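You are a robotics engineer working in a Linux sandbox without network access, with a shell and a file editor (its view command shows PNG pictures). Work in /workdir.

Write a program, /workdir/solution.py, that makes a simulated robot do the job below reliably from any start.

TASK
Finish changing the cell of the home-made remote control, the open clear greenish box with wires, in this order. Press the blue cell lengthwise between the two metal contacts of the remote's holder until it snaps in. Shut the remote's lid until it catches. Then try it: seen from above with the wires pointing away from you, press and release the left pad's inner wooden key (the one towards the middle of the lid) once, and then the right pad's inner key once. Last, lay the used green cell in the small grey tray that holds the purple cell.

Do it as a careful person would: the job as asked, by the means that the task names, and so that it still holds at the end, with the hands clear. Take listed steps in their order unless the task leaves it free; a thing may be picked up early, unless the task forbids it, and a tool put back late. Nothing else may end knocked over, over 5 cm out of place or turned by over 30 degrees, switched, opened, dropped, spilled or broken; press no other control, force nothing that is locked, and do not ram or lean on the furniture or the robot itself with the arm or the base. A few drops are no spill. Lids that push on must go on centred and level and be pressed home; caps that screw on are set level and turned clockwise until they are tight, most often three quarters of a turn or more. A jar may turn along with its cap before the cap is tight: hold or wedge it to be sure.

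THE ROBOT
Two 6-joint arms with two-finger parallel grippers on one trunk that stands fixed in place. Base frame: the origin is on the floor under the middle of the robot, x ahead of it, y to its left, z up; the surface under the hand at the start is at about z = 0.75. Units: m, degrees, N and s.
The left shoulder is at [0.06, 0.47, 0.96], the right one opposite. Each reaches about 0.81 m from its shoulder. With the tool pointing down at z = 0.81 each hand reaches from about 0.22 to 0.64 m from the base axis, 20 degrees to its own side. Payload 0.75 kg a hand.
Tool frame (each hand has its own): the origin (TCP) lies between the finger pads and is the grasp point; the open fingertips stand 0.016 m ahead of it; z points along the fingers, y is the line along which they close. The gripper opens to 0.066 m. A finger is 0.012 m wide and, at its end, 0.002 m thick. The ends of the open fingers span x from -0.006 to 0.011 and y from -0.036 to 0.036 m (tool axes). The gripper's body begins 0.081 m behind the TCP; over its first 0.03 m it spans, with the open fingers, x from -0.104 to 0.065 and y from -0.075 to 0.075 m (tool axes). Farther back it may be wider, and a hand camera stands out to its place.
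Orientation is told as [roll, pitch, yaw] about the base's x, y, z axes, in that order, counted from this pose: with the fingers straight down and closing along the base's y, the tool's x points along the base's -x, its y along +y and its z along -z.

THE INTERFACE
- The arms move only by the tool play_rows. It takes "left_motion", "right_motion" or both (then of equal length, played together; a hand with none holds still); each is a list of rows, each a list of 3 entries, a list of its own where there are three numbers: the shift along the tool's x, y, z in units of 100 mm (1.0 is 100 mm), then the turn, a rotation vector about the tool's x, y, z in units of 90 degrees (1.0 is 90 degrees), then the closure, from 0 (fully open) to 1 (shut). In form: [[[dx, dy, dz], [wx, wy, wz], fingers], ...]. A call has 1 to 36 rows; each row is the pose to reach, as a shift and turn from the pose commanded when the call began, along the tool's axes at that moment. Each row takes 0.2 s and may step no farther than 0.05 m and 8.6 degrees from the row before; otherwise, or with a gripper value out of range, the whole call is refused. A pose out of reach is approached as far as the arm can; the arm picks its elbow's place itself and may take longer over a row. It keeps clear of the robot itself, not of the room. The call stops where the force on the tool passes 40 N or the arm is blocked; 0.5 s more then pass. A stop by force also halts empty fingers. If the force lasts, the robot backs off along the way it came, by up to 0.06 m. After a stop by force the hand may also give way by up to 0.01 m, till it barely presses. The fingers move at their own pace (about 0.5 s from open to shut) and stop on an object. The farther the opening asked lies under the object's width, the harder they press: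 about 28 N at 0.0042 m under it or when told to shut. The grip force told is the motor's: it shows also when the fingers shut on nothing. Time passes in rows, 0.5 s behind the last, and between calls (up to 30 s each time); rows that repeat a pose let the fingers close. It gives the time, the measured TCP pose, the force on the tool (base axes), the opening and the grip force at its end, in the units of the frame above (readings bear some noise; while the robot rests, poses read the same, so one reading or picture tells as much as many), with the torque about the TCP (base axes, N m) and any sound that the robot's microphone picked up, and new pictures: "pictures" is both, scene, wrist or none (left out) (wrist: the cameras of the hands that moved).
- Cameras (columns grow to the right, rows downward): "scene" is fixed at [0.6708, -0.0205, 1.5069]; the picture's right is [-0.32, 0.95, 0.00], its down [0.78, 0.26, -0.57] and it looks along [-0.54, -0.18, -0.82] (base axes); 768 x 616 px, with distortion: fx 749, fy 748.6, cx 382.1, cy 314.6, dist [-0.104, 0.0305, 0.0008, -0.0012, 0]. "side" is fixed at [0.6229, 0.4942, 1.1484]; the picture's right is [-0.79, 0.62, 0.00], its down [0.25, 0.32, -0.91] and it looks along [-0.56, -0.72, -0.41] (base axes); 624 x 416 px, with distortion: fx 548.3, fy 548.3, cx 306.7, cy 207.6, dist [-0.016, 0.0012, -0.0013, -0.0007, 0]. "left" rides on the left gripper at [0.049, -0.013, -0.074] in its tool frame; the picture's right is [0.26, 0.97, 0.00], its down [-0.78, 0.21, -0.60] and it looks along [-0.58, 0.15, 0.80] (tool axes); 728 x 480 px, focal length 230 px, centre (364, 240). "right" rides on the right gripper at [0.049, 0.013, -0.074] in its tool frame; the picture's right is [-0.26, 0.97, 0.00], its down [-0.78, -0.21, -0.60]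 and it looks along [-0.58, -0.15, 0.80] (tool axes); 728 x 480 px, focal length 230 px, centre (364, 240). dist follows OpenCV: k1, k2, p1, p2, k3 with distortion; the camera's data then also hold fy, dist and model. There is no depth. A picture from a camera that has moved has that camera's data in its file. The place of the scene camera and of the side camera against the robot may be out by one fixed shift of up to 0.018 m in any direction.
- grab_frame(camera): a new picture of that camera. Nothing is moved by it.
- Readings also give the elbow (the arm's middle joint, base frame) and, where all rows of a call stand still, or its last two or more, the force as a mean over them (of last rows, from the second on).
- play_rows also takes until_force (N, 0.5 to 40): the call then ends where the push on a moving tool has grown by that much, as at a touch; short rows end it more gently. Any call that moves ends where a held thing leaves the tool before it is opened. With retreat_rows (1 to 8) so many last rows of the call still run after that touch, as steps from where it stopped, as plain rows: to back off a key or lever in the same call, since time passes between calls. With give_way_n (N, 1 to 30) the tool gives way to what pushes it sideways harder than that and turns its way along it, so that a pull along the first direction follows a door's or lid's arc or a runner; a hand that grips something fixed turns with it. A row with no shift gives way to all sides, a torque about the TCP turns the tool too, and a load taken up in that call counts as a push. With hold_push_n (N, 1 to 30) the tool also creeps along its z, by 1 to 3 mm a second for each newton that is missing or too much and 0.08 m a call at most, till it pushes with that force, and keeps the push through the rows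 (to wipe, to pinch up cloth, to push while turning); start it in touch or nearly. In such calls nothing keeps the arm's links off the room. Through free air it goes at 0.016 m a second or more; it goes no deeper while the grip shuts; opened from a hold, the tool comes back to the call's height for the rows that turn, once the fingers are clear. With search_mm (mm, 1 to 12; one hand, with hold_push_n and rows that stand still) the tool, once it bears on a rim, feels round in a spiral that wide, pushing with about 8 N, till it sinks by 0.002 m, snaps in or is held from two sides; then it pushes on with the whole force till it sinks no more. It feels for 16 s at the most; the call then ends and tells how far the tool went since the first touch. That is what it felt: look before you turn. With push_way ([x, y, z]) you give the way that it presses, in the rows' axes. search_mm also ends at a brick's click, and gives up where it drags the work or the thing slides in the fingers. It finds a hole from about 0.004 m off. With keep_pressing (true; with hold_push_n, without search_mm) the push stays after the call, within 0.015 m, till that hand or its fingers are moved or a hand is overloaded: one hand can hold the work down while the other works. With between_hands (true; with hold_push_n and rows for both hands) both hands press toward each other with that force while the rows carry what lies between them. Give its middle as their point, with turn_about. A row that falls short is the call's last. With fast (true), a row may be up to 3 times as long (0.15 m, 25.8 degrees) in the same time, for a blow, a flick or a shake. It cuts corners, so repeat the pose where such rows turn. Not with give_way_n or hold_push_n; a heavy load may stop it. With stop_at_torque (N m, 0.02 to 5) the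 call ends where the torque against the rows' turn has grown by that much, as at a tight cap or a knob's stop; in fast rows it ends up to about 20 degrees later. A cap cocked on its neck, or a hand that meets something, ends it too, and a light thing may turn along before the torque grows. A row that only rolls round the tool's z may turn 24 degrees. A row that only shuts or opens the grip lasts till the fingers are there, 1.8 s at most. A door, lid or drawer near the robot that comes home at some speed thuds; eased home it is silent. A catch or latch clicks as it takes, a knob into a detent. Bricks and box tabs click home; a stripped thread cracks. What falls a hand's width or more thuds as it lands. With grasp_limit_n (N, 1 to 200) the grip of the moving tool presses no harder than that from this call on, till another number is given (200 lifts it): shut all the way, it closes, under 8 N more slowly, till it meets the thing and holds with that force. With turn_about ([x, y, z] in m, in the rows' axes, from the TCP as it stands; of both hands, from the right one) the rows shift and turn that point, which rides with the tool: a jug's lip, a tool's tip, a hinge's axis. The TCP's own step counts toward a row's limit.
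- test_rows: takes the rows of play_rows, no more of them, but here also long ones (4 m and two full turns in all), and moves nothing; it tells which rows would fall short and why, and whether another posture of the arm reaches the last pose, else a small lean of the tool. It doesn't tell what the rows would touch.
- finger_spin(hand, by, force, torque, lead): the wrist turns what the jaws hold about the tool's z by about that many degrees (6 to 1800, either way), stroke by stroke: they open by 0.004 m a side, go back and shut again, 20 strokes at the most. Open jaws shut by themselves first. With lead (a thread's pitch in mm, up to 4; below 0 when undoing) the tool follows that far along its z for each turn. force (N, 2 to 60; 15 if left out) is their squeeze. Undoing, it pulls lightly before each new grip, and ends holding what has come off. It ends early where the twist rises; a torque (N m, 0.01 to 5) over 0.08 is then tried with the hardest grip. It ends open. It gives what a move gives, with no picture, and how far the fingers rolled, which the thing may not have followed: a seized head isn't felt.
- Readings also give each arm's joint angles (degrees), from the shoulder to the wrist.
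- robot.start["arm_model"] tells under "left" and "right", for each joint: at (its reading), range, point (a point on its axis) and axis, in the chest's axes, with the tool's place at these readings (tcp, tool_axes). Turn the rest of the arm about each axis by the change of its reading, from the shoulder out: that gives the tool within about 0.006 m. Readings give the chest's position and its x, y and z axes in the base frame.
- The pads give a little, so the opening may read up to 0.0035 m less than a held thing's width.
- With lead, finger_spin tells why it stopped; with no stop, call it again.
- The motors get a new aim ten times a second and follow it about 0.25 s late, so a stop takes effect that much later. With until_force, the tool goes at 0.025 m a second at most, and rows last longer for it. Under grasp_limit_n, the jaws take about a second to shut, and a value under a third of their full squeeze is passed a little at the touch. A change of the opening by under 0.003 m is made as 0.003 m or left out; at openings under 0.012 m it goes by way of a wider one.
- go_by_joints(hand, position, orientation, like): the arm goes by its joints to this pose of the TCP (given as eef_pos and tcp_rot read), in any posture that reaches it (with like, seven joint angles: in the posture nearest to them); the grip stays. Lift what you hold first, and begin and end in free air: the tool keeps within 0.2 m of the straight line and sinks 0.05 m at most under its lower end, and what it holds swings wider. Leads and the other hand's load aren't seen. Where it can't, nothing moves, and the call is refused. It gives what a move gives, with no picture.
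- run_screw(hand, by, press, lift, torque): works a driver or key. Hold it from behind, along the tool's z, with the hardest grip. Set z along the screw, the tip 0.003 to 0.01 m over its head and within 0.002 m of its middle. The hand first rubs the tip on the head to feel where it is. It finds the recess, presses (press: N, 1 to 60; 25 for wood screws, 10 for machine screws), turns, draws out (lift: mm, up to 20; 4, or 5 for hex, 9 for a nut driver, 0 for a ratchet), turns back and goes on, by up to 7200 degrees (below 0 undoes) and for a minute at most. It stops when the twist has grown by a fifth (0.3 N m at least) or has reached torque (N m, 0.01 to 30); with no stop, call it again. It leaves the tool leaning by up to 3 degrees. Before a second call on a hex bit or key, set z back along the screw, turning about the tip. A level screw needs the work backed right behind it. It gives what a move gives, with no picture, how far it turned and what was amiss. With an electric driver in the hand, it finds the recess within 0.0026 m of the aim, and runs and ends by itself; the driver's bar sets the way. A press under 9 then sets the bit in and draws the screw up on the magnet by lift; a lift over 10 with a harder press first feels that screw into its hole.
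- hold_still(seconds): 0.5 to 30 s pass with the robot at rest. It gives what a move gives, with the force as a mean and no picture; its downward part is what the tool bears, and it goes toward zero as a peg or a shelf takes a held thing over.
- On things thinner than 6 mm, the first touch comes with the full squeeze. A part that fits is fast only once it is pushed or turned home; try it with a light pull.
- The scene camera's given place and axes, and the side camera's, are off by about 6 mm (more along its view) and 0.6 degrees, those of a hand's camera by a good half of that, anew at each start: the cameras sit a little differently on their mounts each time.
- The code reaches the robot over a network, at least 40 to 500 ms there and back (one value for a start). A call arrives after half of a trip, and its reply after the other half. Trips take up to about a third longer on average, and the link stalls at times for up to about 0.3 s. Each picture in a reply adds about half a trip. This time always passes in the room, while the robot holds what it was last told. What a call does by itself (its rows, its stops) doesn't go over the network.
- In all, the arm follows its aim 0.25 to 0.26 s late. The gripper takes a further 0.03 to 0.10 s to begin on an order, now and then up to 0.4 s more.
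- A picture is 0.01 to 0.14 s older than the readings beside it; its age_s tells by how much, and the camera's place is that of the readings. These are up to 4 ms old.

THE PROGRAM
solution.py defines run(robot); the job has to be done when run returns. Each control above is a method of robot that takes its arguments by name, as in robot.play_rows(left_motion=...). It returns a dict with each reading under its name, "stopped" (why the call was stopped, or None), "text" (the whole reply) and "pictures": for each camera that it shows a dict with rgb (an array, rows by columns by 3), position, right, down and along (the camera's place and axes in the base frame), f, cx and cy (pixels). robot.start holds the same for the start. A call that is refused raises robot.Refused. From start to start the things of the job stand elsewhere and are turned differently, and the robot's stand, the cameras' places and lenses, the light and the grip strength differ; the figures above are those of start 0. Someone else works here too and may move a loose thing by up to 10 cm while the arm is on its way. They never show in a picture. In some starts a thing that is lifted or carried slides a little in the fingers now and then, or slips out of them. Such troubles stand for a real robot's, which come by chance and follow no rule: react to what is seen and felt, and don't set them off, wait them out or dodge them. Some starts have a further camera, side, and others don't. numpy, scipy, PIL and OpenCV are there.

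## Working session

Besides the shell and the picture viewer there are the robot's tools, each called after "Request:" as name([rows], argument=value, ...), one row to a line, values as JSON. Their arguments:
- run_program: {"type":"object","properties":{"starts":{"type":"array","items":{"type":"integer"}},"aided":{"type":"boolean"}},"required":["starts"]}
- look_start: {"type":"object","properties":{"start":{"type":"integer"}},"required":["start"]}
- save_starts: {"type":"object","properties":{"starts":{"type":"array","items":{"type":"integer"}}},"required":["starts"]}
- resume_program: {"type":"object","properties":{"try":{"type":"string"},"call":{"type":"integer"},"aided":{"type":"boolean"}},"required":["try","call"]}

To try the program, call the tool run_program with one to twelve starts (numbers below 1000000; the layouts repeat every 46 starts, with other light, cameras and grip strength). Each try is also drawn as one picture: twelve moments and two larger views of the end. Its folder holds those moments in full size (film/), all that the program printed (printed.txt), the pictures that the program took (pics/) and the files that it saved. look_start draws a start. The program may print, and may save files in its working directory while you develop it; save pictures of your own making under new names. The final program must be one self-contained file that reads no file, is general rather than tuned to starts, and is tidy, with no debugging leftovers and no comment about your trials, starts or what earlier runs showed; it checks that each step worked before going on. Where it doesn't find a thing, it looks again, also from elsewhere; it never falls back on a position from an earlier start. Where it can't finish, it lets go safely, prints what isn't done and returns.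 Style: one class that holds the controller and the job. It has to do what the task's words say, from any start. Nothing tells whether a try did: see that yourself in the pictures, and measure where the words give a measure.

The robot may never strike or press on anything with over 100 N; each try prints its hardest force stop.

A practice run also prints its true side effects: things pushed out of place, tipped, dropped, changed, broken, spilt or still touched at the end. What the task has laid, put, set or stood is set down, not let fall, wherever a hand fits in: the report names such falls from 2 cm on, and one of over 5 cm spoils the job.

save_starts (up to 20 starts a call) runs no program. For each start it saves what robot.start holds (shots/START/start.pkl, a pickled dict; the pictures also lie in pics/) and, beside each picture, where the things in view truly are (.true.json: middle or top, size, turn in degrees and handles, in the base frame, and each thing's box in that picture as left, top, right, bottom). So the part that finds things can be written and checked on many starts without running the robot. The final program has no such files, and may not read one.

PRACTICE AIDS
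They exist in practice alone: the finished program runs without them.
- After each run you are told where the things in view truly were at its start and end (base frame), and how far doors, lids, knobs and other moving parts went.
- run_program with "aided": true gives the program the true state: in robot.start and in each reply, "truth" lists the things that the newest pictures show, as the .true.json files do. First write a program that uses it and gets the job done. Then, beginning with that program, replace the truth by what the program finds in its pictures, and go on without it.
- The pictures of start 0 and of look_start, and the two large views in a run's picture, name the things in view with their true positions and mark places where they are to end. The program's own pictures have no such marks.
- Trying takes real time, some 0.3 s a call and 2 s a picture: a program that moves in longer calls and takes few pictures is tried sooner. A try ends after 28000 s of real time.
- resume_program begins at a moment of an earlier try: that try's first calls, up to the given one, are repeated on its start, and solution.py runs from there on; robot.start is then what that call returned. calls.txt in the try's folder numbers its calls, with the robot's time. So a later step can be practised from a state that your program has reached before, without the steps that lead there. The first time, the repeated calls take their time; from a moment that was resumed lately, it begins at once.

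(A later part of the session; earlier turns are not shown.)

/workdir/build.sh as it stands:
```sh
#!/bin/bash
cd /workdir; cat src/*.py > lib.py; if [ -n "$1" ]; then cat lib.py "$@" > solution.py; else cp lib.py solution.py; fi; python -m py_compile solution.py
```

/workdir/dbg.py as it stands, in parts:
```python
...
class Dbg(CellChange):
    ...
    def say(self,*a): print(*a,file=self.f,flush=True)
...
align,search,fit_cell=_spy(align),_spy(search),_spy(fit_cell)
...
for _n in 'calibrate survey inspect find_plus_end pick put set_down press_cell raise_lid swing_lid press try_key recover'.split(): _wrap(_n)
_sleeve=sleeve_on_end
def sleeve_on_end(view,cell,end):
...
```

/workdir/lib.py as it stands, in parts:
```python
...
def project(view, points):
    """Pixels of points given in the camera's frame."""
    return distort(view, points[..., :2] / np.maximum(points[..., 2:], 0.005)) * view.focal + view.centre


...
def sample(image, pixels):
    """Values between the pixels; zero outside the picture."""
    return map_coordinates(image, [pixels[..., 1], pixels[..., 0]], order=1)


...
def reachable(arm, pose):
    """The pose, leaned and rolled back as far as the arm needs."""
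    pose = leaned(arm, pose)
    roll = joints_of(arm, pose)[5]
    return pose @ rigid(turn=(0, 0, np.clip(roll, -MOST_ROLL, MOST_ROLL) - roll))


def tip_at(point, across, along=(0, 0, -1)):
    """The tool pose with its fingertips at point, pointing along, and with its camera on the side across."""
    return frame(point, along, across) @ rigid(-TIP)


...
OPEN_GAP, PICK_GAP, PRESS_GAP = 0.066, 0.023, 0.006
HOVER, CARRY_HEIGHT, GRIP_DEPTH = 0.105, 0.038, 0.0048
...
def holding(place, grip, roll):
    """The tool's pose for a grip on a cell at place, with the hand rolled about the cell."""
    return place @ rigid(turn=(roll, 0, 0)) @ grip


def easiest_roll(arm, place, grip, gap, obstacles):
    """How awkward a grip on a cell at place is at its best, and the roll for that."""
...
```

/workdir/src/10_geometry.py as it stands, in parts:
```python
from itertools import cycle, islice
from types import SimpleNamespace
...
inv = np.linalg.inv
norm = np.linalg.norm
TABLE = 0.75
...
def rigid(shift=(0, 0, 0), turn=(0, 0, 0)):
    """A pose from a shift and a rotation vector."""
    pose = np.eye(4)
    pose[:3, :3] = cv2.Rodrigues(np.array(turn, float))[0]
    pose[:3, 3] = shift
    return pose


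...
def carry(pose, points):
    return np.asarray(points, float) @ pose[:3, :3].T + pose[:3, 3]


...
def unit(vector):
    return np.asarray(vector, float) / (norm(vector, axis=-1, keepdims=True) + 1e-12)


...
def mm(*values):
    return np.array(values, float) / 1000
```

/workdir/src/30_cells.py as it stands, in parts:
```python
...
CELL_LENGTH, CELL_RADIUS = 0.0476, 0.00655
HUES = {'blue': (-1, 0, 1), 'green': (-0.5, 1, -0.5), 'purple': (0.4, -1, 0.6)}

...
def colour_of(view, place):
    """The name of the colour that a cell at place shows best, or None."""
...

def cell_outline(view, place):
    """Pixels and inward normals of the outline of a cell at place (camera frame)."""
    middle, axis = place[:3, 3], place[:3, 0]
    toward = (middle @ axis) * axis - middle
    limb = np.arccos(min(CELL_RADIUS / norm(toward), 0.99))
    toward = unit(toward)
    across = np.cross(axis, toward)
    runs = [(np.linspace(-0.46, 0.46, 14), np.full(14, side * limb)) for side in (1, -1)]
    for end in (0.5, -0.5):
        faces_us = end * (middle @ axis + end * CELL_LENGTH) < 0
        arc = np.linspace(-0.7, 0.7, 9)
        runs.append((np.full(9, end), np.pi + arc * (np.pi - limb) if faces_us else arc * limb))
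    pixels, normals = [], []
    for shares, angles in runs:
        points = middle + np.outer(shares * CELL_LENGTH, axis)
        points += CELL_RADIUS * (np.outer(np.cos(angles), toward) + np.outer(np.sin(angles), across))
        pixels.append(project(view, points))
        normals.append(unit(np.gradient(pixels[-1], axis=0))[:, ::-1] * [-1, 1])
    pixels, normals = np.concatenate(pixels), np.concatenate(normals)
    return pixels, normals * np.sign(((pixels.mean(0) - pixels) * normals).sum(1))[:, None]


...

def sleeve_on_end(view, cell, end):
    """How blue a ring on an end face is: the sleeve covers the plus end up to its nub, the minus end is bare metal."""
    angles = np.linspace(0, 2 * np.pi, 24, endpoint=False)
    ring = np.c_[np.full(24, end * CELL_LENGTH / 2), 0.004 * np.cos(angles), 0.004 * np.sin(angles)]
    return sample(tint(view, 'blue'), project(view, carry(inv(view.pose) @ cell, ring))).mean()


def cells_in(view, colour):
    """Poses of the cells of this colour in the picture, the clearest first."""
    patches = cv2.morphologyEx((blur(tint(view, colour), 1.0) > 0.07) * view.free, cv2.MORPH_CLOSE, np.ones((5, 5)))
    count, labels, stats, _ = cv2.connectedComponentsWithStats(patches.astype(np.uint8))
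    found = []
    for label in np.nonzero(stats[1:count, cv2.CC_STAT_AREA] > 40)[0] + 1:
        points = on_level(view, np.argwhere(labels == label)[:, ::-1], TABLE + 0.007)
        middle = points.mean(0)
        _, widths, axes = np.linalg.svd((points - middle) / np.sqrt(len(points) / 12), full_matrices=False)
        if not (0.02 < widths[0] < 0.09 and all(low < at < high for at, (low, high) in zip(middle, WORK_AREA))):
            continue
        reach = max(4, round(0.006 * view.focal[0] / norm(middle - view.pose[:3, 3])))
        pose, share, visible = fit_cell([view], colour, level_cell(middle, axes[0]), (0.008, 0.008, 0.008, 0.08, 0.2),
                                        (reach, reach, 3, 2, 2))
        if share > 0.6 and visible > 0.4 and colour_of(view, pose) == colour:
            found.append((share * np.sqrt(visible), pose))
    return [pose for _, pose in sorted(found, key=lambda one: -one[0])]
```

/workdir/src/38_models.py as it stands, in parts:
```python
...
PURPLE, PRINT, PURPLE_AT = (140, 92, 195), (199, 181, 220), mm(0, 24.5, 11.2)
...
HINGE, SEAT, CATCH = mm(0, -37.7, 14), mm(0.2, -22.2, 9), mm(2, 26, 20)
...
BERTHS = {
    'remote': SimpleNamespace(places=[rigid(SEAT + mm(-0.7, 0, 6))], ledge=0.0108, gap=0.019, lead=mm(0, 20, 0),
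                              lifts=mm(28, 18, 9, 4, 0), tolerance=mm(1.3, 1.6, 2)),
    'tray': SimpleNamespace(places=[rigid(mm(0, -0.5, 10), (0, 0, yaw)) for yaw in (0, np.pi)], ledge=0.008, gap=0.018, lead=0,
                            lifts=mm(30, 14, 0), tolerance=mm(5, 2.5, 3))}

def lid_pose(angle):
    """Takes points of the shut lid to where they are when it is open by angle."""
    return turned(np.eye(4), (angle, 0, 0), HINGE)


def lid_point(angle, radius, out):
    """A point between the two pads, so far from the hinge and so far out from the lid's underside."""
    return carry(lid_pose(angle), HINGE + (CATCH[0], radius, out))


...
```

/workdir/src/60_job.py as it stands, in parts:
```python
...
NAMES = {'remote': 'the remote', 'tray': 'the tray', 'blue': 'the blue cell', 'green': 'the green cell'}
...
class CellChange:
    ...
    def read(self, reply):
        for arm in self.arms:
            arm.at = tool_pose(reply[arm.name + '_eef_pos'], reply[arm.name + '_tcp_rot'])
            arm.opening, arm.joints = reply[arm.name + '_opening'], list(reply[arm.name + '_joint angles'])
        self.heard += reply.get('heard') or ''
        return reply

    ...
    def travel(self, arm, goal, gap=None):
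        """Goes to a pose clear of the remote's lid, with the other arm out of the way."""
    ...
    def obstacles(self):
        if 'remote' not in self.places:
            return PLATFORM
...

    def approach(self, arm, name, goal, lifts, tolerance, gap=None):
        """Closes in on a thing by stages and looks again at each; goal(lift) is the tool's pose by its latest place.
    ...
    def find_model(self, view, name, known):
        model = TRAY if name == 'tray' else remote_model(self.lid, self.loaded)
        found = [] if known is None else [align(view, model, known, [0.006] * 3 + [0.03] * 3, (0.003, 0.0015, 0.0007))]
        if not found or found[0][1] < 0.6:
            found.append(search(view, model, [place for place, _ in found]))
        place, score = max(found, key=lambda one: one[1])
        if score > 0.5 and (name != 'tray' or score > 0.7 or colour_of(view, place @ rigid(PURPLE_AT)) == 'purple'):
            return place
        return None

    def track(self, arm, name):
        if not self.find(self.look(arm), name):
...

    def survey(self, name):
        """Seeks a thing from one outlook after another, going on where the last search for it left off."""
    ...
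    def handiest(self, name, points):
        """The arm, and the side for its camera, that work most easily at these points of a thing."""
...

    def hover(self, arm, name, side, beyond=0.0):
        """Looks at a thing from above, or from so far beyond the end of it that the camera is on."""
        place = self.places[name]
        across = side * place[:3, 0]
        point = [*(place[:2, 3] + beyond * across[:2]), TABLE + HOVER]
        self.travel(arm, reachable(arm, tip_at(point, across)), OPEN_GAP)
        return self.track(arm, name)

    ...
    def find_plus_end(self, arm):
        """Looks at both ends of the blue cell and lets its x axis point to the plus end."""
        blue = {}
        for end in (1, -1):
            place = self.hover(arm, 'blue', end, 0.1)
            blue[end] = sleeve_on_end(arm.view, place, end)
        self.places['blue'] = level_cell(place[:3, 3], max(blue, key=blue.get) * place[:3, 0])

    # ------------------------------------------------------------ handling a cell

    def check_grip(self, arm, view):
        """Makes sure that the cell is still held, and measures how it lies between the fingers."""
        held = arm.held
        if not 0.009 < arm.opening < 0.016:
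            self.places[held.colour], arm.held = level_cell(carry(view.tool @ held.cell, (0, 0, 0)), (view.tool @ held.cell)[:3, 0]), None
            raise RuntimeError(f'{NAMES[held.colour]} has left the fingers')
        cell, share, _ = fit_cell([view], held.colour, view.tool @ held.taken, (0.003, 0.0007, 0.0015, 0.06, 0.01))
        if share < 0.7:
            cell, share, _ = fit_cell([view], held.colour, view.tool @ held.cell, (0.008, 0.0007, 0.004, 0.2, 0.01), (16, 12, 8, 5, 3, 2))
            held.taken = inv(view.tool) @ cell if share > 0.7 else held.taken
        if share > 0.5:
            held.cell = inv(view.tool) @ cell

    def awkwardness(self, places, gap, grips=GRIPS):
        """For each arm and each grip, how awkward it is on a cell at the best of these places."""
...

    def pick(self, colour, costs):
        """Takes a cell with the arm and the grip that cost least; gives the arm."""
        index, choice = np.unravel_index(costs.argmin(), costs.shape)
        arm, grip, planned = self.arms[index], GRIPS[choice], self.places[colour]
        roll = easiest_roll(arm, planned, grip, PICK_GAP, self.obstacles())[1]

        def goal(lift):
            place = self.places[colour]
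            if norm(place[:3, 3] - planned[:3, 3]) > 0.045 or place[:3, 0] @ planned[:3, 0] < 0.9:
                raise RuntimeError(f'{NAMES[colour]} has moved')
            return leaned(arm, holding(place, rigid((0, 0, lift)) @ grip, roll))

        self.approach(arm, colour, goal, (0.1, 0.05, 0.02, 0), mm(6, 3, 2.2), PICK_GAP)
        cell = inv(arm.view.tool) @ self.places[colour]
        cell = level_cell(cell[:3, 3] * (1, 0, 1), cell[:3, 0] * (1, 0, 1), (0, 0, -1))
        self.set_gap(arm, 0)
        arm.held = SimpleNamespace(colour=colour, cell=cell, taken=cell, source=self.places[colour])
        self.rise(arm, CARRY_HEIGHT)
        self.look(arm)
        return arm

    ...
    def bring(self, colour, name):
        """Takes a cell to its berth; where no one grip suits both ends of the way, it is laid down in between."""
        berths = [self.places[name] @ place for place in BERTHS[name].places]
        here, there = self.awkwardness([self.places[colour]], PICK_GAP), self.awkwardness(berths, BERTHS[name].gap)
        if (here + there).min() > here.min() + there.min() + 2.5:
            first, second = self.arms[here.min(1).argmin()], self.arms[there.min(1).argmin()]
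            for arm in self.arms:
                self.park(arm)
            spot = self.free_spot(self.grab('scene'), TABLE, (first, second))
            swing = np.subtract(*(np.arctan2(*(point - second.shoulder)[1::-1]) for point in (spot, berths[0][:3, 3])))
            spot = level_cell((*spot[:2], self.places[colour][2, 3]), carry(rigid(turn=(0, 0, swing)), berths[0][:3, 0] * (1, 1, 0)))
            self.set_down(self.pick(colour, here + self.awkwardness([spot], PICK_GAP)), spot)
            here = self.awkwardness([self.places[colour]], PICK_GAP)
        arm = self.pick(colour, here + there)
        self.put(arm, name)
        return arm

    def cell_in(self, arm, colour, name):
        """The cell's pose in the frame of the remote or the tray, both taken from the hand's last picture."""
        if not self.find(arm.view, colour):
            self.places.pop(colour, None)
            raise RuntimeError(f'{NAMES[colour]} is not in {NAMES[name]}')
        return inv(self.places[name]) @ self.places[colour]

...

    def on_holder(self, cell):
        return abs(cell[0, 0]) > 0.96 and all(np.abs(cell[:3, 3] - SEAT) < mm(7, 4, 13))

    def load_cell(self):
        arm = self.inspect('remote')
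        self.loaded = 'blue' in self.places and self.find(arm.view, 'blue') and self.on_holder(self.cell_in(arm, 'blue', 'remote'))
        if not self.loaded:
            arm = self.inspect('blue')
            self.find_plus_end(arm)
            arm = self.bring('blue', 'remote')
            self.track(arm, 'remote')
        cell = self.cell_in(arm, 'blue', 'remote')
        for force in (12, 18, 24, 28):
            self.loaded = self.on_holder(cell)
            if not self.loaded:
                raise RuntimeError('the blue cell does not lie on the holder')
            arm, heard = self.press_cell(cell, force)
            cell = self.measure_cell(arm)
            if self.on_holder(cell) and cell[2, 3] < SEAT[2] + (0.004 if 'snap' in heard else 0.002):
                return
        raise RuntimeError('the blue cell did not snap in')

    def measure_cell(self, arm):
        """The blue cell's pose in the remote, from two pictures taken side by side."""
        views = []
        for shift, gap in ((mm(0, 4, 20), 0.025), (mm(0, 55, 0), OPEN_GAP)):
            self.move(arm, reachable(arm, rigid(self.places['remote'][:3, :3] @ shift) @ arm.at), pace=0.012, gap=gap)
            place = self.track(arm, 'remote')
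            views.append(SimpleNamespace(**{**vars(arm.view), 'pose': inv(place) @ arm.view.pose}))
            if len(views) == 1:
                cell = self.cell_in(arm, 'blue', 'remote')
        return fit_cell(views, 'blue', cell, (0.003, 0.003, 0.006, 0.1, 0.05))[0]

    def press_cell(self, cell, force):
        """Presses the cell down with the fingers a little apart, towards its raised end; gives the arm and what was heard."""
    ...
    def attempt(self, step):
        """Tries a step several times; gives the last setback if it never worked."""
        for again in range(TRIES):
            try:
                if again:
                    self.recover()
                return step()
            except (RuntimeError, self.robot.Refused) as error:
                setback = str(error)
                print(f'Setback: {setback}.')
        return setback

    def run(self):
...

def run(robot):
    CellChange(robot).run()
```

```bash
cd /workdir; cat > ed.py <<'E'
def sub(path,old,new,count=1):
    s=open('/workdir/'+path).read(); assert s.count(old)>=1,(path,old[:60]); assert count!=1 or s.count(old)==1,('many',old[:60]); open('/workdir/'+path,'w').write(s.replace(old,new))
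def between(path,a,b,new):
    s=open('/workdir/'+path).read(); i=s.index(a); j=s.index(b,i+1) if b else len(s); open('/workdir/'+path,'w').write(s[:i]+new+s[j:])
E
cp -r src old/src_ctx3; python - <<'E'
from ed import *
sub('src/10_geometry.py','from itertools','from colorsys import rgb_to_hsv\nfrom itertools')
between('src/30_cells.py',"HUES = {","def cell_outline",'''TINTS = {'blue': (-1, 0, 1), 'green': (-0.5, 1, -0.5)}
HUES = {'blue': (198, 232), 'green': (110, 165), 'purple': (238, 290)}


def tint(view, colour):
    """How strongly each pixel shows a cell's colour."""
    return view.rgb @ np.array(TINTS[colour], np.float32) / (view.rgb.sum(2) + 120)


def has_colour(view, place, colour):
    """Whether the more vivid half of a cell at place has the hue of this colour."""
    points = mm(*[(x, y, 0) for x in range(-20, 21, 2) for y in range(-4, 5, 2)])
    pixels = project(view, carry(inv(view.pose) @ place, points))
    pixels = pixels[sample(view.free, pixels) > 0.99]
    if len(pixels) < 10:
        return False
    rgb = np.stack([sample(view.rgb[..., k], pixels) for k in range(3)], -1)
    chroma = np.ptp(rgb, axis=1) / (rgb.sum(1) + 120)
    vivid = chroma >= np.median(chroma)
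    return chroma[vivid].mean() > 0.07 and HUES[colour][0] < 360 * rgb_to_hsv(*rgb[vivid].mean(0))[0] < HUES[colour][1]


''')
between('src/30_cells.py',"def sleeve_on_end","def cells_in",'''def groove_lead(view, cell):
    """By how much the blue cell glints more near its +x end than near the other; only the plus end has a groove that does."""
    place = inv(view.pose) @ cell
    middle, axis = place[:3, 3], place[:3, 0]
    toward = unit((middle @ axis) * axis - middle)
    along, angles = np.arange(-27, 27.1, 0.25) / 1000, np.linspace(-0.9, 0.9, 19)[:, None, None]
    ring = np.cos(angles) * toward + np.sin(angles) * np.cross(axis, toward)
    pixels = project(view, middle + along[:, None] * axis + CELL_RADIUS * ring)
    light = sample(np.log(view.rgb[..., :2].sum(2) + 60), pixels)
    sleeve = sample(tint(view, 'blue') * view.free, pixels) > 0.15
    ridge = np.maximum(0, light[:, 6:-6] - np.maximum(light[:, :-12], light[:, 12:])) * sleeve[:, :-12] * sleeve[:, 12:]
    glint = np.sqrt((ridge ** 2).mean(0))
    return glint[-34:].max() - glint[:34].max()


''')
sub('src/30_cells.py',"colour_of(view, pose) == colour","has_colour(view, pose, colour)")
J='src/60_job.py'
sub(J,"colour_of(view, place @ rigid(PURPLE_AT)) == 'purple'","has_colour(view, place @ rigid(PURPLE_AT), 'purple')")
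between(J,"    def hover(","    # ------------------------------------------------------------ handling",'''    def hover(self, arm, name, across):
        """Looks at a thing from above, with the camera on the side across."""
        point = (*(self.places[name][:2, 3] + 0.015 * across[:2]), TABLE + HOVER)
        self.travel(arm, reachable(arm, tip_at(point, across)), OPEN_GAP)
        return self.track(arm, name)

    def inspect(self, name):
        """Finds a thing if its place is not known, and takes a close look at it, past the lid; gives the arm that looked."""
        if name not in self.places:
            self.survey(name)
        for _ in range(3):
            arm, side = self.handiest(name, [(0, 0, 0)])
            before = self.places[name]
            across = side * before[:3, 0]
            if name == 'blue':
                away = (before[:3, 3] - carry(self.places['remote'], lid_point(self.lid, 0.04, 0))) * (1, 1, 0)
                across = unit(away) if norm(away) < 0.11 else across
            if norm(self.hover(arm, name, across)[:3, 3] - before[:3, 3]) < 0.045:
                break
        self.next_outlook[name] = cycle(self.outlooks)
        return arm

    def find_plus_end(self, arm):
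        """Lets the blue cell's x axis point to its plus end; looks from more sides while that is in doubt."""
        across, lead = arm.at[:3, 0], groove_lead(arm.view, self.places['blue'])
        for turn in (0.9, -0.9, 2.0, -2.0):
            if abs(lead) < 0.1:
                place = self.hover(arm, 'blue', carry(rigid(turn=(0, 0, turn)), across))
                lead += groove_lead(arm.view, place)
        self.places['blue'] = self.places['blue'] @ rigid(turn=(0, 0, np.pi * (lead < 0)))

''')
sub(J,"0.009 < arm.opening < 0.016","0.009 < arm.opening < 0.0145")
sub(J,"""        roll = easiest_roll(arm, planned, grip, PICK_GAP, self.obstacles())[1]
""","""        gap = self.pick_gap(colour)
        roll = easiest_roll(arm, planned, grip, gap, self.obstacles())[1]
""")
sub(J,"holding(place, rigid((0, 0, lift)) @ grip, roll))\n\n        self.approach(arm, colour, goal, (0.1, 0.05, 0.02, 0), mm(6, 3, 2.2), PICK_GAP)",
"holding(place, rigid((0, 0, lift + 0.002 * (gap < PICK_GAP))) @ grip, roll))\n\n        self.approach(arm, colour, goal, (0.1, 0.05, 0.02, 0), mm(6, 3, 2.2), gap)")
sub(J,"    def pick(self, colour, costs):",'''    def pick_gap(self, colour):
        """How far the fingers open for a cell: less where it lies in the remote."""
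        inside = 'remote' in self.places and all(np.abs((inv(self.places['remote']) @ self.places[colour])[:2, 3]) < mm(50, 38))
        return BERTHS['remote'].gap if inside else PICK_GAP

    def pick(self, colour, costs):''')
sub(J,"here, there = self.awkwardness([self.places[colour]], PICK_GAP), self.awkwardness(berths, BERTHS[name].gap)","here, there = self.awkwardness([self.places[colour]], self.pick_gap(colour)), self.awkwardness(berths, BERTHS[name].gap)")
between(J,"    def on_holder(","    def measure_cell(",'''    def load_cell(self):
        arm = self.inspect('remote')
        if not self.loaded:
            self.find_plus_end(self.inspect('blue'))
            arm = self.bring('blue', 'remote')
            self.loaded = True
        cell = self.measure_cell(arm)
        for force in (12, 18, 24):
            if on_holder(cell):
                arm, heard = self.press_cell(cell, force)
                cell = self.measure_cell(arm)
                if on_holder(cell) and cell[2, 3] < SEAT[2] + (0.004 if 'snap' in heard else 0.0015):
                    return
        self.loaded = False
        raise RuntimeError('the blue cell did not snap in' if on_holder(cell) else 'the blue cell lies askew on the holder')

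''')
sub(J,"""            self.places.pop(colour, None)
            raise RuntimeError(f'{NAMES[colour]} is not in""","""            self.places.pop(colour, None)
            self.loaded &= colour != 'blue'
            raise RuntimeError(f'{NAMES[colour]} is not in""")
sub(J,"except (RuntimeError, self.robot.Refused) as error:","except (RuntimeError, ValueError, LookupError, cv2.error, self.robot.Refused) as error:")
sub('src/38_models.py',"rigid(SEAT + mm(-0.7, 0, 6))","rigid(SEAT + mm(1.1, 0, 6))")
sub('src/38_models.py',"def lid_pose(",'''def on_holder(cell):
    """Whether a cell (remote's frame) can be pressed home; with its minus end on top of the contact it would wedge."""
    return cell[0, 0] > 0.96 and cell[2, 0] > -0.14 and all(np.abs(cell[:3, 3] - SEAT) < mm(7, 4, 13))


def lid_pose(''')
between('dbg.py',"_sleeve=sleeve_on_end","def run(robot)","""_gl=groove_lead
def groove_lead(view,cell):
    r=_gl(view,cell); J.say('     groove',view.n,'axis',cell[:2,0],'%.2f'%r); return r
""")
E
./build.sh; cat t5.py | sed -n '14,40p' >/dev/null; python t5.py 0 40 scene side 2>&1 | cut -c1-150
```

```text
 0 | re 0.82 ce 0.69 b:? g:11 | re 0.77 ce 0.68 b: g:17
 1 | re 0.85 ce 0.70 b:0 g:2 | re 0.73 ce 0.55 b:26 g:22
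 2 | re 0.77 ce 0.67 b:15 g:18 | re 0.60 ce 0.68 b:30 g:23
 3 | re 0.74 ce 0.80 b:11 g:8 | re 0.29 X234/-49 ce 0.70 b:12 g:18
 4 | re 0.74 ce 0.78 b:5 g:10 | re 0.75 ce 0.68 b:6 g:5
 5 | re 0.84 ce 0.73 b: g:5 | re 0.72 ce 0.46 b:? g:42
 6 | re 0.79 ce 0.70 b:9 g:10 | re 0.66 ce 0.62 b:8 g:6
 7 | re 0.84 ce 0.67 b:? g:34 | re 0.70 ce 0.65 b:? g:25
 8 | re 0.82 ce 0.76 b:10 g:8 | re 0.43 X416/-112 ce 0.68 b:17,557 g:22
 9 | re 0.77 ce none 0.63 b:? g:6 | re 0.61 ce none 0.64 b:? g:35
10 | re 0.76 ce 0.83 b:? g:13 | re 0.74 ce 0.61 b:? g:14
11 | re 0.85 ce 0.65 b:? g: | re 0.49 X423/156 ce 0.60 b:?,? g:
12 | re 0.79 ce 0.75 b: g:8 | re 0.72 ce 0.62 b:8 g:4
13 | re 0.72 ce 0.66 b:? g:11 | re 0.73 ce 0.76 b:? g:
14 | re 0.74 ce 0.72 b:? g:4 | re 0.67 ce 0.60 X46/1 b:? g:40
15 | re 0.76 ce 0.74 b:26 g:20 | re 0.72 ce 0.67 b:36 g:28
16 | re 0.84 ce 0.77 b:4 g:4 | re 0.68 ce 0.65 b:22 g:27
17 | re 0.79 ce 0.74 b:18 g:14 | re 0.63 ce 0.65 b:20 g:22
18 | re 0.77 ce none 0.74 b:10 g:13 | re 0.74 ce none 0.71 b:14 g:33
19 | re 0.70 ce 0.74 b:? g:14 | re 0.80 ce 0.63 b:?,? g:24
20 | re 0.84 ce none 0.71 b:12 g:20 | re 0.61 ce none 0.56 b:49 g:44
21 | re 0.83 ce 0.69 b:? g:22 | re 0.70 ce 0.66 b:? g:15
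22 | re 0.77 ce 0.62 b:? g:7 | re 0.19 X454/56 ce 0.67 b:? g:34
23 | re 0.60 ce none 0.50 b:2 g:4 | re 0.68 ce none 0.56 b:26 g:39
24 | re 0.72 ce none 0.69 b:22 g:16 | re 0.77 ce none 0.75 b:27 g:33
25 | re 0.88 ce 0.70 b:? g:4 | re 0.66 ce 0.51 X53/7 b: g:36
26 | re 0.74 ce 0.68 b: g:6 | re 0.77 ce 0.60 b: g:14
27 | re 0.80 ce 0.22 X126/84 b:24 g:32 | re 0.71 ce 0.76 b:35 g:24
28 | re 0.80 ce none 0.71 b:7 g:8 | re 0.33 X331/77 ce none 0.45 b:27 g:19
29 | re 0.77 ce 0.69 b:? g:11 | re 0.60 ce 0.63 b:? g:43
30 | re 0.79 ce 0.68 b:? g:14 | re 0.62 ce 0.57 b:? g:21
31 | re 0.64 ce 0.60 b:4 g:5 | re 0.64 ce 0.49 b:23 g:28
32 | re 0.78 ce 0.71 b:16 g:13 | re 0.21 X181/67 ce 0.64 b:43 g:32
33 | re 0.79 ce 0.25 X122/112 b:? g:1 | re 0.35 X42/-8 ce 0.61 b: g:29
34 | re 0.79 ce 0.72 b:? g:2 | re 0.28 X326/-29 ce 0.62 b:? g:22
35 | re 0.78 ce none 0.67 b:7 g:13 | re 0.23 X194/67 ce none 0.59 b:39 g:25
36 | re 0.75 ce 0.74 b:? g:5 | re 0.69 ce 0.53 X35/3 b:?,? g:28
37 | re 0.72 ce 0.77 b:4 g:7 | re 0.68 ce 0.63 b:46 g:27
38 | re 0.81 ce none 0.77 b:? g:10 | re 0.78 ce none 0.64 b:? g:11
39 | re 0.79 ce 0.51 b:8 g:10 | re 0.33 X238/93 ce 0.58 b:54 g:43
```

```bash
cd /workdir; cat > x1.py <<'E'
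START=int(os.getcwd().split('start')[-1]) if 'start' in os.getcwd() else -1
OFF={1:-3.3,13:2.0,2:1.0}.get(START,0)
_put=Dbg.put
def put(self,arm,name):
    global OFF
    b=BERTHS['remote']; keep=b.places; b.places=[keep[0]@rigid(mm(OFF,0,0))]
    try: _put(self,arm,name)
    finally: b.places=keep
    OFF=0
Dbg.put=put
E
./build.sh dbg.py x1.py
cat > lg.py <<'E'
import sys,glob,re
# short digest of logs: python lg.py 010 [pattern]
pat=re.compile(sys.argv[2] if len(sys.argv)>2 else r'SETBACK|END|groove|measured|push|plan|NOT FOUND|!!.*(force|block|reach|thud|left)|Error')
for d in sorted(glob.glob(f'runs/{sys.argv[1]}*')):
    print('==',d[5:]); out=[l.strip()[:130] for l in open(d+'/log.txt') if pat.search(l)]
    print(' ; '.join(re.sub(r'\s+',' ',l) for l in out[:45]))
E
```

```text
(no output)
```

Request:
run_program(starts=[1,13,2,12,9,22], aided=true)

```text
start 1: the program ran to its end; ended at 440 s after 210 calls; force stops 0; side effects: none; picture: runs/010_start1/film.png
truly, at the start (base frame, m): remote control middle [0.603, 0.1, 0.76], turned -55.0 degrees; remote control lid middle [0.552, 0.066, 0.792], turned to 120.2 degrees (shut 0.0, open 125.0); left pad inner key middle [0.536, 0.076, 0.795], slid to -0.0 (shut 0.0, open 0.002); right pad inner key middle [0.559, 0.043, 0.797], slid to -0.0 (shut 0.0, open 0.002); lithium cell middle [0.371, 0.071, 0.757], turned 175.0 degrees; cell tray top [0.44, 0.15, 0.753], turned -90.0 degrees; craft stick offcut middle [0.475, 0.352, 0.751], turned 10.0 degrees; lithium cell middle [0.464, 0.15, 0.761], turned -89.0 degrees; cell tray middle [0.44, 0.15, 0.757], turned -90.0 degrees; lithium cell middle [0.4, -0.12, 0.757], turned -90.0 degrees; left pad outer key middle [0.52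, 0.099, 0.797], slid to -0.0 (shut 0.0, open 0.002); craft stick middle [0.54, 0.316, 0.751], turned -82.0 degrees; craft stick middle [0.54, 0.235, 0.751], turned -87.0 degrees; craft stick middle [0.547, 0.262, 0.751], turned -80.0 degrees; left pad forward key middle [0.522, 0.083, 0.808], slid to -0.0 (shut 0.0, open 0.002); craft stick middle [0.554, 0.289, 0.751], turned -87.0 degrees
truly, at the end (base frame, m): remote control middle [0.566, 0.095, 0.761], turned -43.0 degrees; remote control lid middle [0.522, 0.048, 0.789], turned to 125.0 degrees (shut 0.0, open 125.0); left pad inner key middle [0.503, 0.055, 0.791], slid to -0.0 (shut 0.0, open 0.002); right pad inner key middle [0.532, 0.026, 0.793], slid to -0.0 (shut 0.0, open 0.002); lithium cell middle [0.371, 0.071, 0.757], turned 175.0 degrees; cell tray top [0.44, 0.15, 0.753], turned -90.0 degrees; wire snippet middle [0.465, -0.419, 0.751], turned -20.0 degrees; spare motor middle [0.49, -0.46, 0.758], turned -110.0 degrees; spare motor middle [0.485, -0.36, 0.758], turned -30.0 degrees; craft stick offcut middle [0.475, 0.352, 0.751], turned 10.0 degrees; craft stick offcut middle [0.475, 0.55, 0.751], turned -18.0 degrees; wire snippet middle [0.51, -0.329, 0.751], turned -70.0 degrees; solder coil middle [0.54, -0.39, 0.754], turned -90.0 degrees; cardboard plate middle [0.55, 0.44, 0.751], turned -86.0 degrees; craft stick middle [0.54, 0.316, 0.751], turned -82.0 degrees; pliers middle [0.505, -0.632, 0.756], turned -78.0 degrees
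truly, parts that move: remote control lid turns from 0 (shut) to 125 (open) degrees: 120.2 at the start, 120.2 to 125 on the way, 125 at the end; left pad inner key slides from 0 (shut) to 2 (open) mm: -0 at the start, -0 to -0 on the way, -0 at the end; right pad inner key slides from 0 (shut) to 2 (open) mm: -0 at the start, -0 to -0 on the way, -0 at the end; left pad outer key slides from 0 (shut) to 2 (open) mm: -0 at the start, -0 to -0 on the way, -0 at the end; left pad forward key slides from 0 (shut) to 2 (open) mm: -0 at the start, -0 to -0 on the way, -0 at the end; right pad forward key slides from 0 (shut) to 2 (open) mm: -0 at the start, -0 to -0 on the way, -0 at the end; right pad reverse key slides from 0 (shut) to 2 (open) mm: -0 at the start, -0 to -0 on the way, -0 at the end; right pad outer key slides from 0 (shut) to 2 (open) mm: -0 at the start, -0 to -0 on the way, -0 at the end
Setback: the blue cell lies askew on the holder.
Setback: the remote is not where it was.
Setback: the remote is not where it was.
Setback: the remote is not where it was.
Setback: the remote is not where it was.
Setback: the remote is not where it was.
Not done: press the blue cell into the holder; shut the lid; press the left pad's inner key; press the right pad's inner key; lay the green cell in the tray.

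start 13: the program ran to its end; ended at 307 s after 234 calls; force stops 0; side effects: none; picture: runs/010_start13/film.png
truly, at the start (base frame, m): remote control middle [0.389, -0.119, 0.76], turned -3.0 degrees; remote control lid middle [0.385, -0.18, 0.792], turned to 120.2 degrees (shut 0.0, open 125.0); left pad inner key middle [0.367, -0.187, 0.795], slid to -0.0 (shut 0.0, open 0.002); right pad inner key middle [0.407, -0.19, 0.797], slid to -0.0 (shut 0.0, open 0.002); lithium cell middle [0.248, 0.044, 0.757], turned 22.0 degrees; cell tray top [0.34, 0.1, 0.753], turned -90.0 degrees; lithium cell middle [0.364, 0.1, 0.761], turned -89.0 degrees; cell tray middle [0.34, 0.1, 0.757], turned -90.0 degrees; far small motor middle [0.406, -0.028, 0.758], turned 176.0 degrees; far small motor flag middle [0.406, -0.033, 0.758], turned to -0.0 degrees (shut 0.0, open 360.0); blue and red wire middle [0.429, -0.009, 0.753]; green and black wire middle [0.428, -0.011, 0.754]; left pad forward key middle [0.353, -0.193, 0.808], slid to -0.0 (shut 0.0, open 0.002); far gear motor middle [0.426, -0.02, 0.755], turned 167.0 degrees; green and black wire middle [0.447, 0.022, 0.753]; blue and red wire middle [0.448, 0.021, 0.753]
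truly, at the end (base frame, m): remote control middle [0.396, -0.104, 0.76], turned 0.0 degrees; remote control lid middle [0.395, -0.106, 0.77], turned to -0.0 degrees (shut 0.0, open 125.0); left pad inner key middle [0.377, -0.099, 0.775], slid to -0.0 (shut 0.0, open 0.002); right pad inner key middle [0.418, -0.098, 0.775], slid to -0.0 (shut 0.0, open 0.002); lithium cell middle [0.338, 0.098, 0.761], turned -89.0 degrees; cell tray top [0.34, 0.101, 0.753], turned -90.0 degrees; spare motor middle [0.385, -0.41, 0.758], turned -30.0 degrees; spare motor shaft middle [0.394, -0.394, 0.758], turned to -0.0 degrees (shut 0.0, open 360.0); wire snippet middle [0.365, -0.469, 0.751], turned -20.0 degrees; spare motor middle [0.39, -0.51, 0.758], turned -110.0 degrees; wire snippet middle [0.41, -0.379, 0.751], turned -70.0 degrees; solder coil middle [0.44, -0.44, 0.754], turned -90.0 degrees; craft stick offcut middle [0.375, 0.302, 0.751], turned 10.0 degrees; cardboard plate middle [0.45, 0.39, 0.751], turned -86.0 degrees; craft stick middle [0.44, 0.266, 0.751], turned -82.0 degrees; brass tip cleaner middle [0.525, -0.415, 0.761], turned -90.0 degrees
truly, parts that move: remote control lid turns from 0 (shut) to 125 (open) degrees: 120.2 at the start, -0 to 122.4 on the way, -0 at the end; left pad inner key slides from 0 (shut) to 2 (open) mm: -0 at the start, -0 to -0 on the way, -0 at the end; right pad inner key slides from 0 (shut) to 2 (open) mm: -0 at the start, -0 to -0 on the way, -0 at the end; far small motor flag turns from 0 (shut) to 360 (open) degrees: -0 at the start, -0 to 48718.7 on the way, 48718.7 at the end; left pad forward key slides from 0 (shut) to 2 (open) mm: -0 at the start, -0 to -0 on the way, -0 at the end; left pad outer key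 slides from 0 (shut) to 2 (open) mm: -0 at the start, -0 to -0 on the way, -0 at the end; right pad forward key slides from 0 (shut) to 2 (open) mm: -0 at the start, -0 to -0 on the way, -0 at the end; left pad reverse key slides from 0 (shut) to 2 (open) mm: -0 at the start, -0 to -0 on the way, -0 at the end
Setback: the blue cell did not snap in.
Setback: the green cell has moved.
The job is done.

start 2: the program ran to its end; ended at 424 s after 314 calls; force stops 0; side effects: none; picture: runs/010_start2/film.png
truly, at the start (base frame, m): remote control middle [0.515, 0.109, 0.76], turned 143.0 degrees; remote control lid middle [0.552, 0.157, 0.792], turned to 120.2 degrees (shut 0.0, open 125.0); left pad inner key middle [0.571, 0.153, 0.795], slid to -0.0 (shut 0.0, open 0.002); right pad inner key middle [0.539, 0.178, 0.797], slid to -0.0 (shut 0.0, open 0.002); lithium cell middle [0.3, 0.096, 0.757], turned -161.0 degrees; cell tray top [0.39, 0.15, 0.753], turned -90.0 degrees; right pad forward key middle [0.533, 0.191, 0.809], slid to -0.0 (shut 0.0, open 0.002); lithium cell middle [0.35, -0.12, 0.757], turned -90.0 degrees; lithium cell middle [0.414, 0.15, 0.761], turned -89.0 degrees; right pad outer key middle [0.519, 0.192, 0.796], slid to -0.0 (shut 0.0, open 0.002); cell tray middle [0.39, 0.15, 0.757], turned -90.0 degrees; right pad reverse key middle [0.525, 0.179, 0.785], slid to -0.0 (shut 0.0, open 0.002); green and black wire middle [0.389, 0.024, 0.753]; blue and red wire middle [0.388, 0.025, 0.753]; craft stick middle [0.49, 0.235, 0.751], turned -87.0 degrees; craft stick middle [0.497, 0.262, 0.751], turned -80.0 degrees
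truly, at the end (base frame, m): remote control middle [0.506, 0.102, 0.76], turned 148.0 degrees; remote control lid middle [0.507, 0.103, 0.77], turned to -0.0 degrees (shut 0.0, open 125.0); left pad inner key middle [0.519, 0.088, 0.775], slid to -0.0 (shut 0.0, open 0.002); right pad inner key middle [0.484, 0.108, 0.775], slid to -0.0 (shut 0.0, open 0.002); lithium cell middle [0.39, 0.151, 0.761], turned 90.0 degrees; cell tray top [0.389, 0.15, 0.753], turned -90.0 degrees; spare motor middle [0.44, -0.46, 0.758], turned -110.0 degrees; craft stick offcut middle [0.425, 0.352, 0.751], turned 10.0 degrees; spare motor middle [0.435, -0.36, 0.758], turned -30.0 degrees; craft stick offcut middle [0.425, 0.55, 0.751], turned -18.0 degrees; solder coil middle [0.49, -0.39, 0.754], turned -90.0 degrees; cardboard plate middle [0.5, 0.44, 0.751], turned -86.0 degrees; craft stick middle [0.49, 0.316, 0.751], turned -82.0 degrees; craft stick middle [0.504, 0.289, 0.751], turned -87.0 degrees; pliers middle [0.454, -0.632, 0.756], turned -78.0 degrees; craft stick middle [0.497, 0.262, 0.751], turned -80.0 degrees
truly, parts that move: remote control lid turns from 0 (shut) to 125 (open) degrees: 120.2 at the start, -0 to 124.9 on the way, -0 at the end; left pad inner key slides from 0 (shut) to 2 (open) mm: -0 at the start, -0 to -0 on the way, -0 at the end; right pad inner key slides from 0 (shut) to 2 (open) mm: -0 at the start, -0 to -0 on the way, -0 at the end; right pad forward key slides from 0 (shut) to 2 (open) mm: -0 at the start, -0 to -0 on the way, -0 at the end; right pad outer key slides from 0 (shut) to 2 (open) mm: -0 at the start, -0 to -0 on the way, -0 at the end; right pad reverse key slides from 0 (shut) to 2 (open) mm: -0 at the start, -0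 to -0 on the way, -0 at the end; far small motor flag turns from 0 (shut) to 360 (open) degrees: 0 at the start, 0 to 51527.1 on the way, 51527.1 at the end; test button slides from 0 (shut) to 2 (open) mm: -0 at the start, -0 to -0 on the way, -0 at the end
Setback: the blue cell did not snap in.
Setback: the blue cell lies askew on the holder.
Setback: the left arm was stopped (stopped in row 4 (left hand): the held thing left the tool; the commanded pose is now the measured one).
Setback: the left arm was stopped (stopped in row 3 (left hand): the held thing left the tool; the commanded pose is now the measured one).
The job is done.

start 12: the program ran to its end; ended at 246 s after 182 calls; force stops 0; side effects: none; picture: runs/010_start12/film.png
truly, at the start (base frame, m): remote control middle [0.391, -0.203, 0.76], turned -87.0 degrees; remote control lid middle [0.33, -0.205, 0.792], turned to 120.2 degrees (shut 0.0, open 125.0); left pad inner key middle [0.321, -0.188, 0.795], slid to -0.0 (shut 0.0, open 0.002); right pad inner key middle [0.322, -0.228, 0.797], slid to -0.0 (shut 0.0, open 0.002); lithium cell middle [0.273, -0.023, 0.757], turned 107.0 degrees; cell tray top [0.34, 0.05, 0.753], turned -90.0 degrees; right pad forward key middle [0.316, -0.241, 0.809], slid to -0.0 (shut 0.0, open 0.002); right pad outer key middle [0.324, -0.253, 0.796], slid to -0.0 (shut 0.0, open 0.002); right pad reverse key middle [0.33, -0.24, 0.785], slid to -0.0 (shut 0.0, open 0.002); lithium cell middle [0.364, 0.05, 0.761], turned -89.0 degrees; left pad forward key middle [0.314, -0.175, 0.808], slid to -0.0 (shut 0.0, open 0.002); cell tray middle [0.34, 0.05, 0.757], turned -90.0 degrees; near gear motor flag middle [0.421,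 -0.3, 0.755], turned to 0.0 degrees (shut 0.0, open 360.0); lithium cell middle [0.3, -0.22, 0.757], turned -90.0 degrees; left pad reverse key middle [0.327, -0.173, 0.785], slid to -0.0 (shut 0.0, open 0.002); left pad outer key middle [0.319, -0.16, 0.797], slid to -0.0 (shut 0.0, open 0.002)
truly, at the end (base frame, m): remote control middle [0.4, -0.206, 0.76], turned -88.0 degrees; remote control lid middle [0.399, -0.205, 0.77], turned to -0.0 degrees (shut 0.0, open 125.0); left pad inner key middle [0.404, -0.188, 0.775], slid to -0.0 (shut 0.0, open 0.002); right pad inner key middle [0.408, -0.228, 0.775], slid to -0.0 (shut 0.0, open 0.002); lithium cell middle [0.338, 0.052, 0.761], turned 89.0 degrees; cell tray top [0.34, 0.05, 0.753], turned -90.0 degrees; spare motor middle [0.385, -0.46, 0.758], turned -30.0 degrees; spare motor shaft middle [0.394, -0.444, 0.758], turned to -0.0 degrees (shut 0.0, open 360.0); craft stick offcut middle [0.375, 0.45, 0.751], turned -18.0 degrees; wire snippet middle [0.41, -0.429, 0.751], turned -70.0 degrees; wire snippet middle [0.365, -0.519, 0.751], turned -20.0 degrees; solder coil middle [0.44, -0.49, 0.754], turned -90.0 degrees; spare motor middle [0.39, -0.56, 0.758], turned -110.0 degrees; near gear motor flag middle [0.421, -0.3, 0.755], turned to 0.0 degrees (shut 0.0, open 360.0); cardboard plate middle [0.45, 0.34, 0.751], turned -86.0 degrees; right pad outer key middle [0.408, -0.253, 0.775], slid to -0.0 (shut 0.0, open 0.002)
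truly, parts that move: remote control lid turns from 0 (shut) to 125 (open) degrees: 120.2 at the start, -0 to 120.2 on the way, -0 at the end; left pad inner key slides from 0 (shut) to 2 (open) mm: -0 at the start, -0 to -0 on the way, -0 at the end; right pad inner key slides from 0 (shut) to 2 (open) mm: -0 at the start, -0 to -0 on the way, -0 at the end; right pad forward key slides from 0 (shut) to 2 (open) mm: -0 at the start, -0 to -0 on the way, -0 at the end; right pad outer key slides from 0 (shut) to 2 (open) mm: -0 at the start, -0 to -0 on the way, -0 at the end; right pad reverse key slides from 0 (shut) to 2 (open) mm: -0 at the start, -0 to -0 on the way, -0 at the end; left pad forward key slides from 0 (shut) to 2 (open) mm: -0 at the start, -0 to -0 on the way, -0 at the end; near gear motor flag turns from 0 (shut) to 360 (open) degrees: 0 at the start, 0 to 0 on the way, 0 at the end
Setback: the blue cell lies askew on the holder.
The job is done.

start 9: the program ran to its end; ended at 630 s after 282 calls; force stops 0; side effects: none; picture: runs/010_start9/film.png
truly, at the start (base frame, m): remote control middle [0.496, 0.001, 0.76], turned 97.0 degrees; remote control lid middle [0.557, 0.007, 0.792], turned to 120.3 degrees (shut 0.0, open 125.0); left pad inner key middle [0.567, -0.01, 0.795], slid to -0.0 (shut 0.0, open 0.002); right pad inner key middle [0.562, 0.031, 0.797], slid to -0.0 (shut 0.0, open 0.002); lithium cell middle [0.27, -0.059, 0.757], turned 41.0 degrees; cell tray top [0.34, 0.05, 0.753], turned -90.0 degrees; blue and red wire middle [0.388, 0.054, 0.762]; green and black wire middle [0.39, 0.054, 0.761]; near gear motor middle [0.439, 0.085, 0.755], turned -62.0 degrees; craft stick middle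 [0.44, 0.135, 0.751], turned -87.0 degrees; near gear motor flag middle [0.459, 0.095, 0.755], turned to 0.0 degrees (shut 0.0, open 360.0); lithium cell middle [0.364, 0.05, 0.761], turned -89.0 degrees; near small motor middle [0.445, 0.065, 0.758], turned -80.0 degrees; near small motor flag middle [0.45, 0.066, 0.758], turned to -0.0 degrees (shut 0.0, open 360.0); craft stick middle [0.447, 0.162, 0.751], turned -80.0 degrees; craft stick middle [0.454, 0.189, 0.751], turned -87.0 degrees
truly, at the end (base frame, m): remote control middle [0.469, -0.003, 0.76], turned 99.0 degrees; remote control lid middle [0.471, -0.004, 0.772], turned to 2.4 degrees (shut 0.0, open 125.0); left pad inner key middle [0.467, -0.022, 0.777], slid to -0.0 (shut 0.0, open 0.002); right pad inner key middle [0.46, 0.018, 0.777], slid to -0.0 (shut 0.0, open 0.002); lithium cell middle [0.27, -0.059, 0.757], turned 41.0 degrees; cell tray top [0.34, 0.05, 0.753], turned -90.0 degrees; spare motor middle [0.385, -0.46, 0.758], turned -30.0 degrees; craft stick offcut middle [0.375, 0.45, 0.751], turned -18.0 degrees; solder coil middle [0.44, -0.49, 0.754], turned -90.0 degrees; spare motor middle [0.39, -0.56, 0.758], turned -110.0 degrees; cardboard plate middle [0.45, 0.34, 0.751], turned -86.0 degrees; cardboard plate middle [0.45, 0.52, 0.751], turned -97.0 degrees; craft stick offcut middle [0.375, 0.252, 0.751], turned 10.0 degrees; brass tip cleaner middle [0.525, -0.465, 0.761], turned -90.0 degrees; craft stick offcut middle [0.525, 0.435, 0.751], turned -75.0 degrees; craft stick middle [0.44, 0.216, 0.751], turned -82.0 degrees
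truly, parts that move: remote control lid turns from 0 (shut) to 125 (open) degrees: 120.3 at the start, 2.4 to 125 on the way, 2.4 at the end; left pad inner key slides from 0 (shut) to 2 (open) mm: -0 at the start, -0 to -0 on the way, -0 at the end; right pad inner key slides from 0 (shut) to 2 (open) mm: -0 at the start, -0 to -0 on the way, -0 at the end; near gear motor flag turns from 0 (shut) to 360 (open) degrees: 0 at the start, 0 to 0 on the way, 0 at the end; near small motor flag turns from 0 (shut) to 360 (open) degrees: -0 at the start, -0 to 49559 on the way, 49559 at the end; glue gun switch turns from -13 (shut) to 13 (open) degrees: -13 at the start, -13 to -13 on the way, -13 at the end; far gear motor flag turns from 0 (shut) to 360 (open) degrees: -0 at the start, -0 to -0 on the way, -0 at the end; far small motor flag turns from 0 (shut) to 360 (open) degrees: -6 at the start, -6 to 23372.7 on the way, 23372.7 at the end
Setback: the left arm was stopped (stopped in row 4 (left hand): the held thing left the tool; the commanded pose is now the measured one).
Setback: the tray is not where it was.
Setback: the tray is not where it was.
Setback: the tray is not where it was.
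Setback: the tray is not where it was.
Setback: the tray is not where it was.
Setback: the tray is not where it was.
Not done: lay the green cell in the tray.

start 22: the program ran to its end; ended at 158 s after 114 calls; force stops 0; side effects: none; picture: runs/010_start22/film.png
truly, at the start (base frame, m): remote control middle [0.399, 0.014, 0.779], turned 56.0 degrees; remote control lid middle [0.456, -0.025, 0.773], turned to 122.2 degrees (shut 0.0, open 125.0); left pad inner key middle [0.453, -0.044, 0.771], slid to -0.0 (shut 0.0, open 0.002); right pad inner key middle [0.477, -0.011, 0.773], slid to -0.0 (shut 0.0, open 0.002); lithium cell middle [0.303, 0.083, 0.757], turned -96.0 degrees; cell tray top [0.39, 0.15, 0.753], turned -90.0 degrees; lithium cell middle [0.414, 0.15, 0.761], turned -89.0 degrees; cell tray middle [0.39, 0.15, 0.757], turned -90.0 degrees; craft stick middle [0.49, 0.235, 0.751], turned -87.0 degrees; blue and red wire middle [0.425, 0.036, 0.765]; green and black wire middle [0.421, 0.036, 0.764]; craft stick middle [0.497, 0.262, 0.751], turned -80.0 degrees; near small motor flag middle [0.402, 0.03, 0.758], turned to -5.7 degrees (shut 0.0, open 360.0); near small motor middle [0.401, 0.025, 0.758], turned -9.0 degrees; craft stick middle [0.504, 0.289, 0.751], turned -87.0 degrees; craft stick offcut middle [0.425, 0.352, 0.751], turned 10.0 degrees
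truly, at the end (base frame, m): remote control middle [0.399, 0.014, 0.779], turned 56.0 degrees; remote control lid middle [0.456, -0.025, 0.773], turned to 122.2 degrees (shut 0.0, open 125.0); left pad inner key middle [0.453, -0.044, 0.771], slid to -0.0 (shut 0.0, open 0.002); right pad inner key middle [0.477, -0.011, 0.773], slid to -0.0 (shut 0.0, open 0.002); lithium cell middle [0.303, 0.083, 0.757], turned -96.0 degrees; cell tray top [0.39, 0.15, 0.753], turned -90.0 degrees; craft stick offcut middle [0.425, 0.352, 0.751], turned 10.0 degrees; spare motor middle [0.44, -0.46, 0.758], turned -110.0 degrees; spare motor middle [0.435, -0.36, 0.758], turned -30.0 degrees; spare motor shaft middle [0.444, -0.344, 0.758], turned to -0.0 degrees (shut 0.0, open 360.0); wire snippet middle [0.46, -0.329, 0.751], turned -70.0 degrees; solder coil middle [0.49, -0.39, 0.754], turned -90.0 degrees; cardboard plate middle [0.5, 0.44, 0.751], turned -86.0 degrees; craft stick middle [0.49, 0.316, 0.751], turned -82.0 degrees; craft stick middle [0.504, 0.289, 0.751], turned -87.0 degrees; pliers middle [0.455, -0.632, 0.756], turned -78.0 degrees
truly, parts that move: remote control lid turns from 0 (shut) to 125 (open) degrees: 122.2 at the start, 122.2 to 122.2 on the way, 122.2 at the end; left pad inner key slides from 0 (shut) to 2 (open) mm: -0 at the start, -0 to -0 on the way, -0 at the end; right pad inner key slides from 0 (shut) to 2 (open) mm: -0 at the start, -0 to -0 on the way, -0 at the end; near small motor flag turns from 0 (shut) to 360 (open) degrees: -5.7 at the start, -5.7 to -5.7 on the way, -5.7 at the end; left pad outer key slides from 0 (shut) to 2 (open) mm: -0 at the start, -0 to -0 on the way, -0 at the end; left pad forward key slides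 from 0 (shut) to 2 (open) mm: -0 at the start, -0 to -0 on the way, -0 at the end; left pad reverse key slides from 0 (shut) to 2 (open) mm: -0 at the start, -0 to -0 on the way, -0 at the end; right pad forward key slides from 0 (shut) to 2 (open) mm: -0 at the start, -0 to -0 on the way, -0 at the end
Setback: the blue cell has left the fingers.
Setback: the blue cell is not where it was.
Setback: the blue cell has left the fingers.
Setback: the blue cell has left the fingers.
Setback: the right arm was stopped (stopped in row 3 (right hand): the held thing left the tool; the commanded pose is now the measured one).
Setback: the right arm was stopped (stopped in row 3 (right hand): the held thing left the tool; the commanded pose is now the measured one).
Not done: press the blue cell into the holder; shut the lid; press the left pad's inner key; press the right pad's inner key; lay the green cell in the tray.
```

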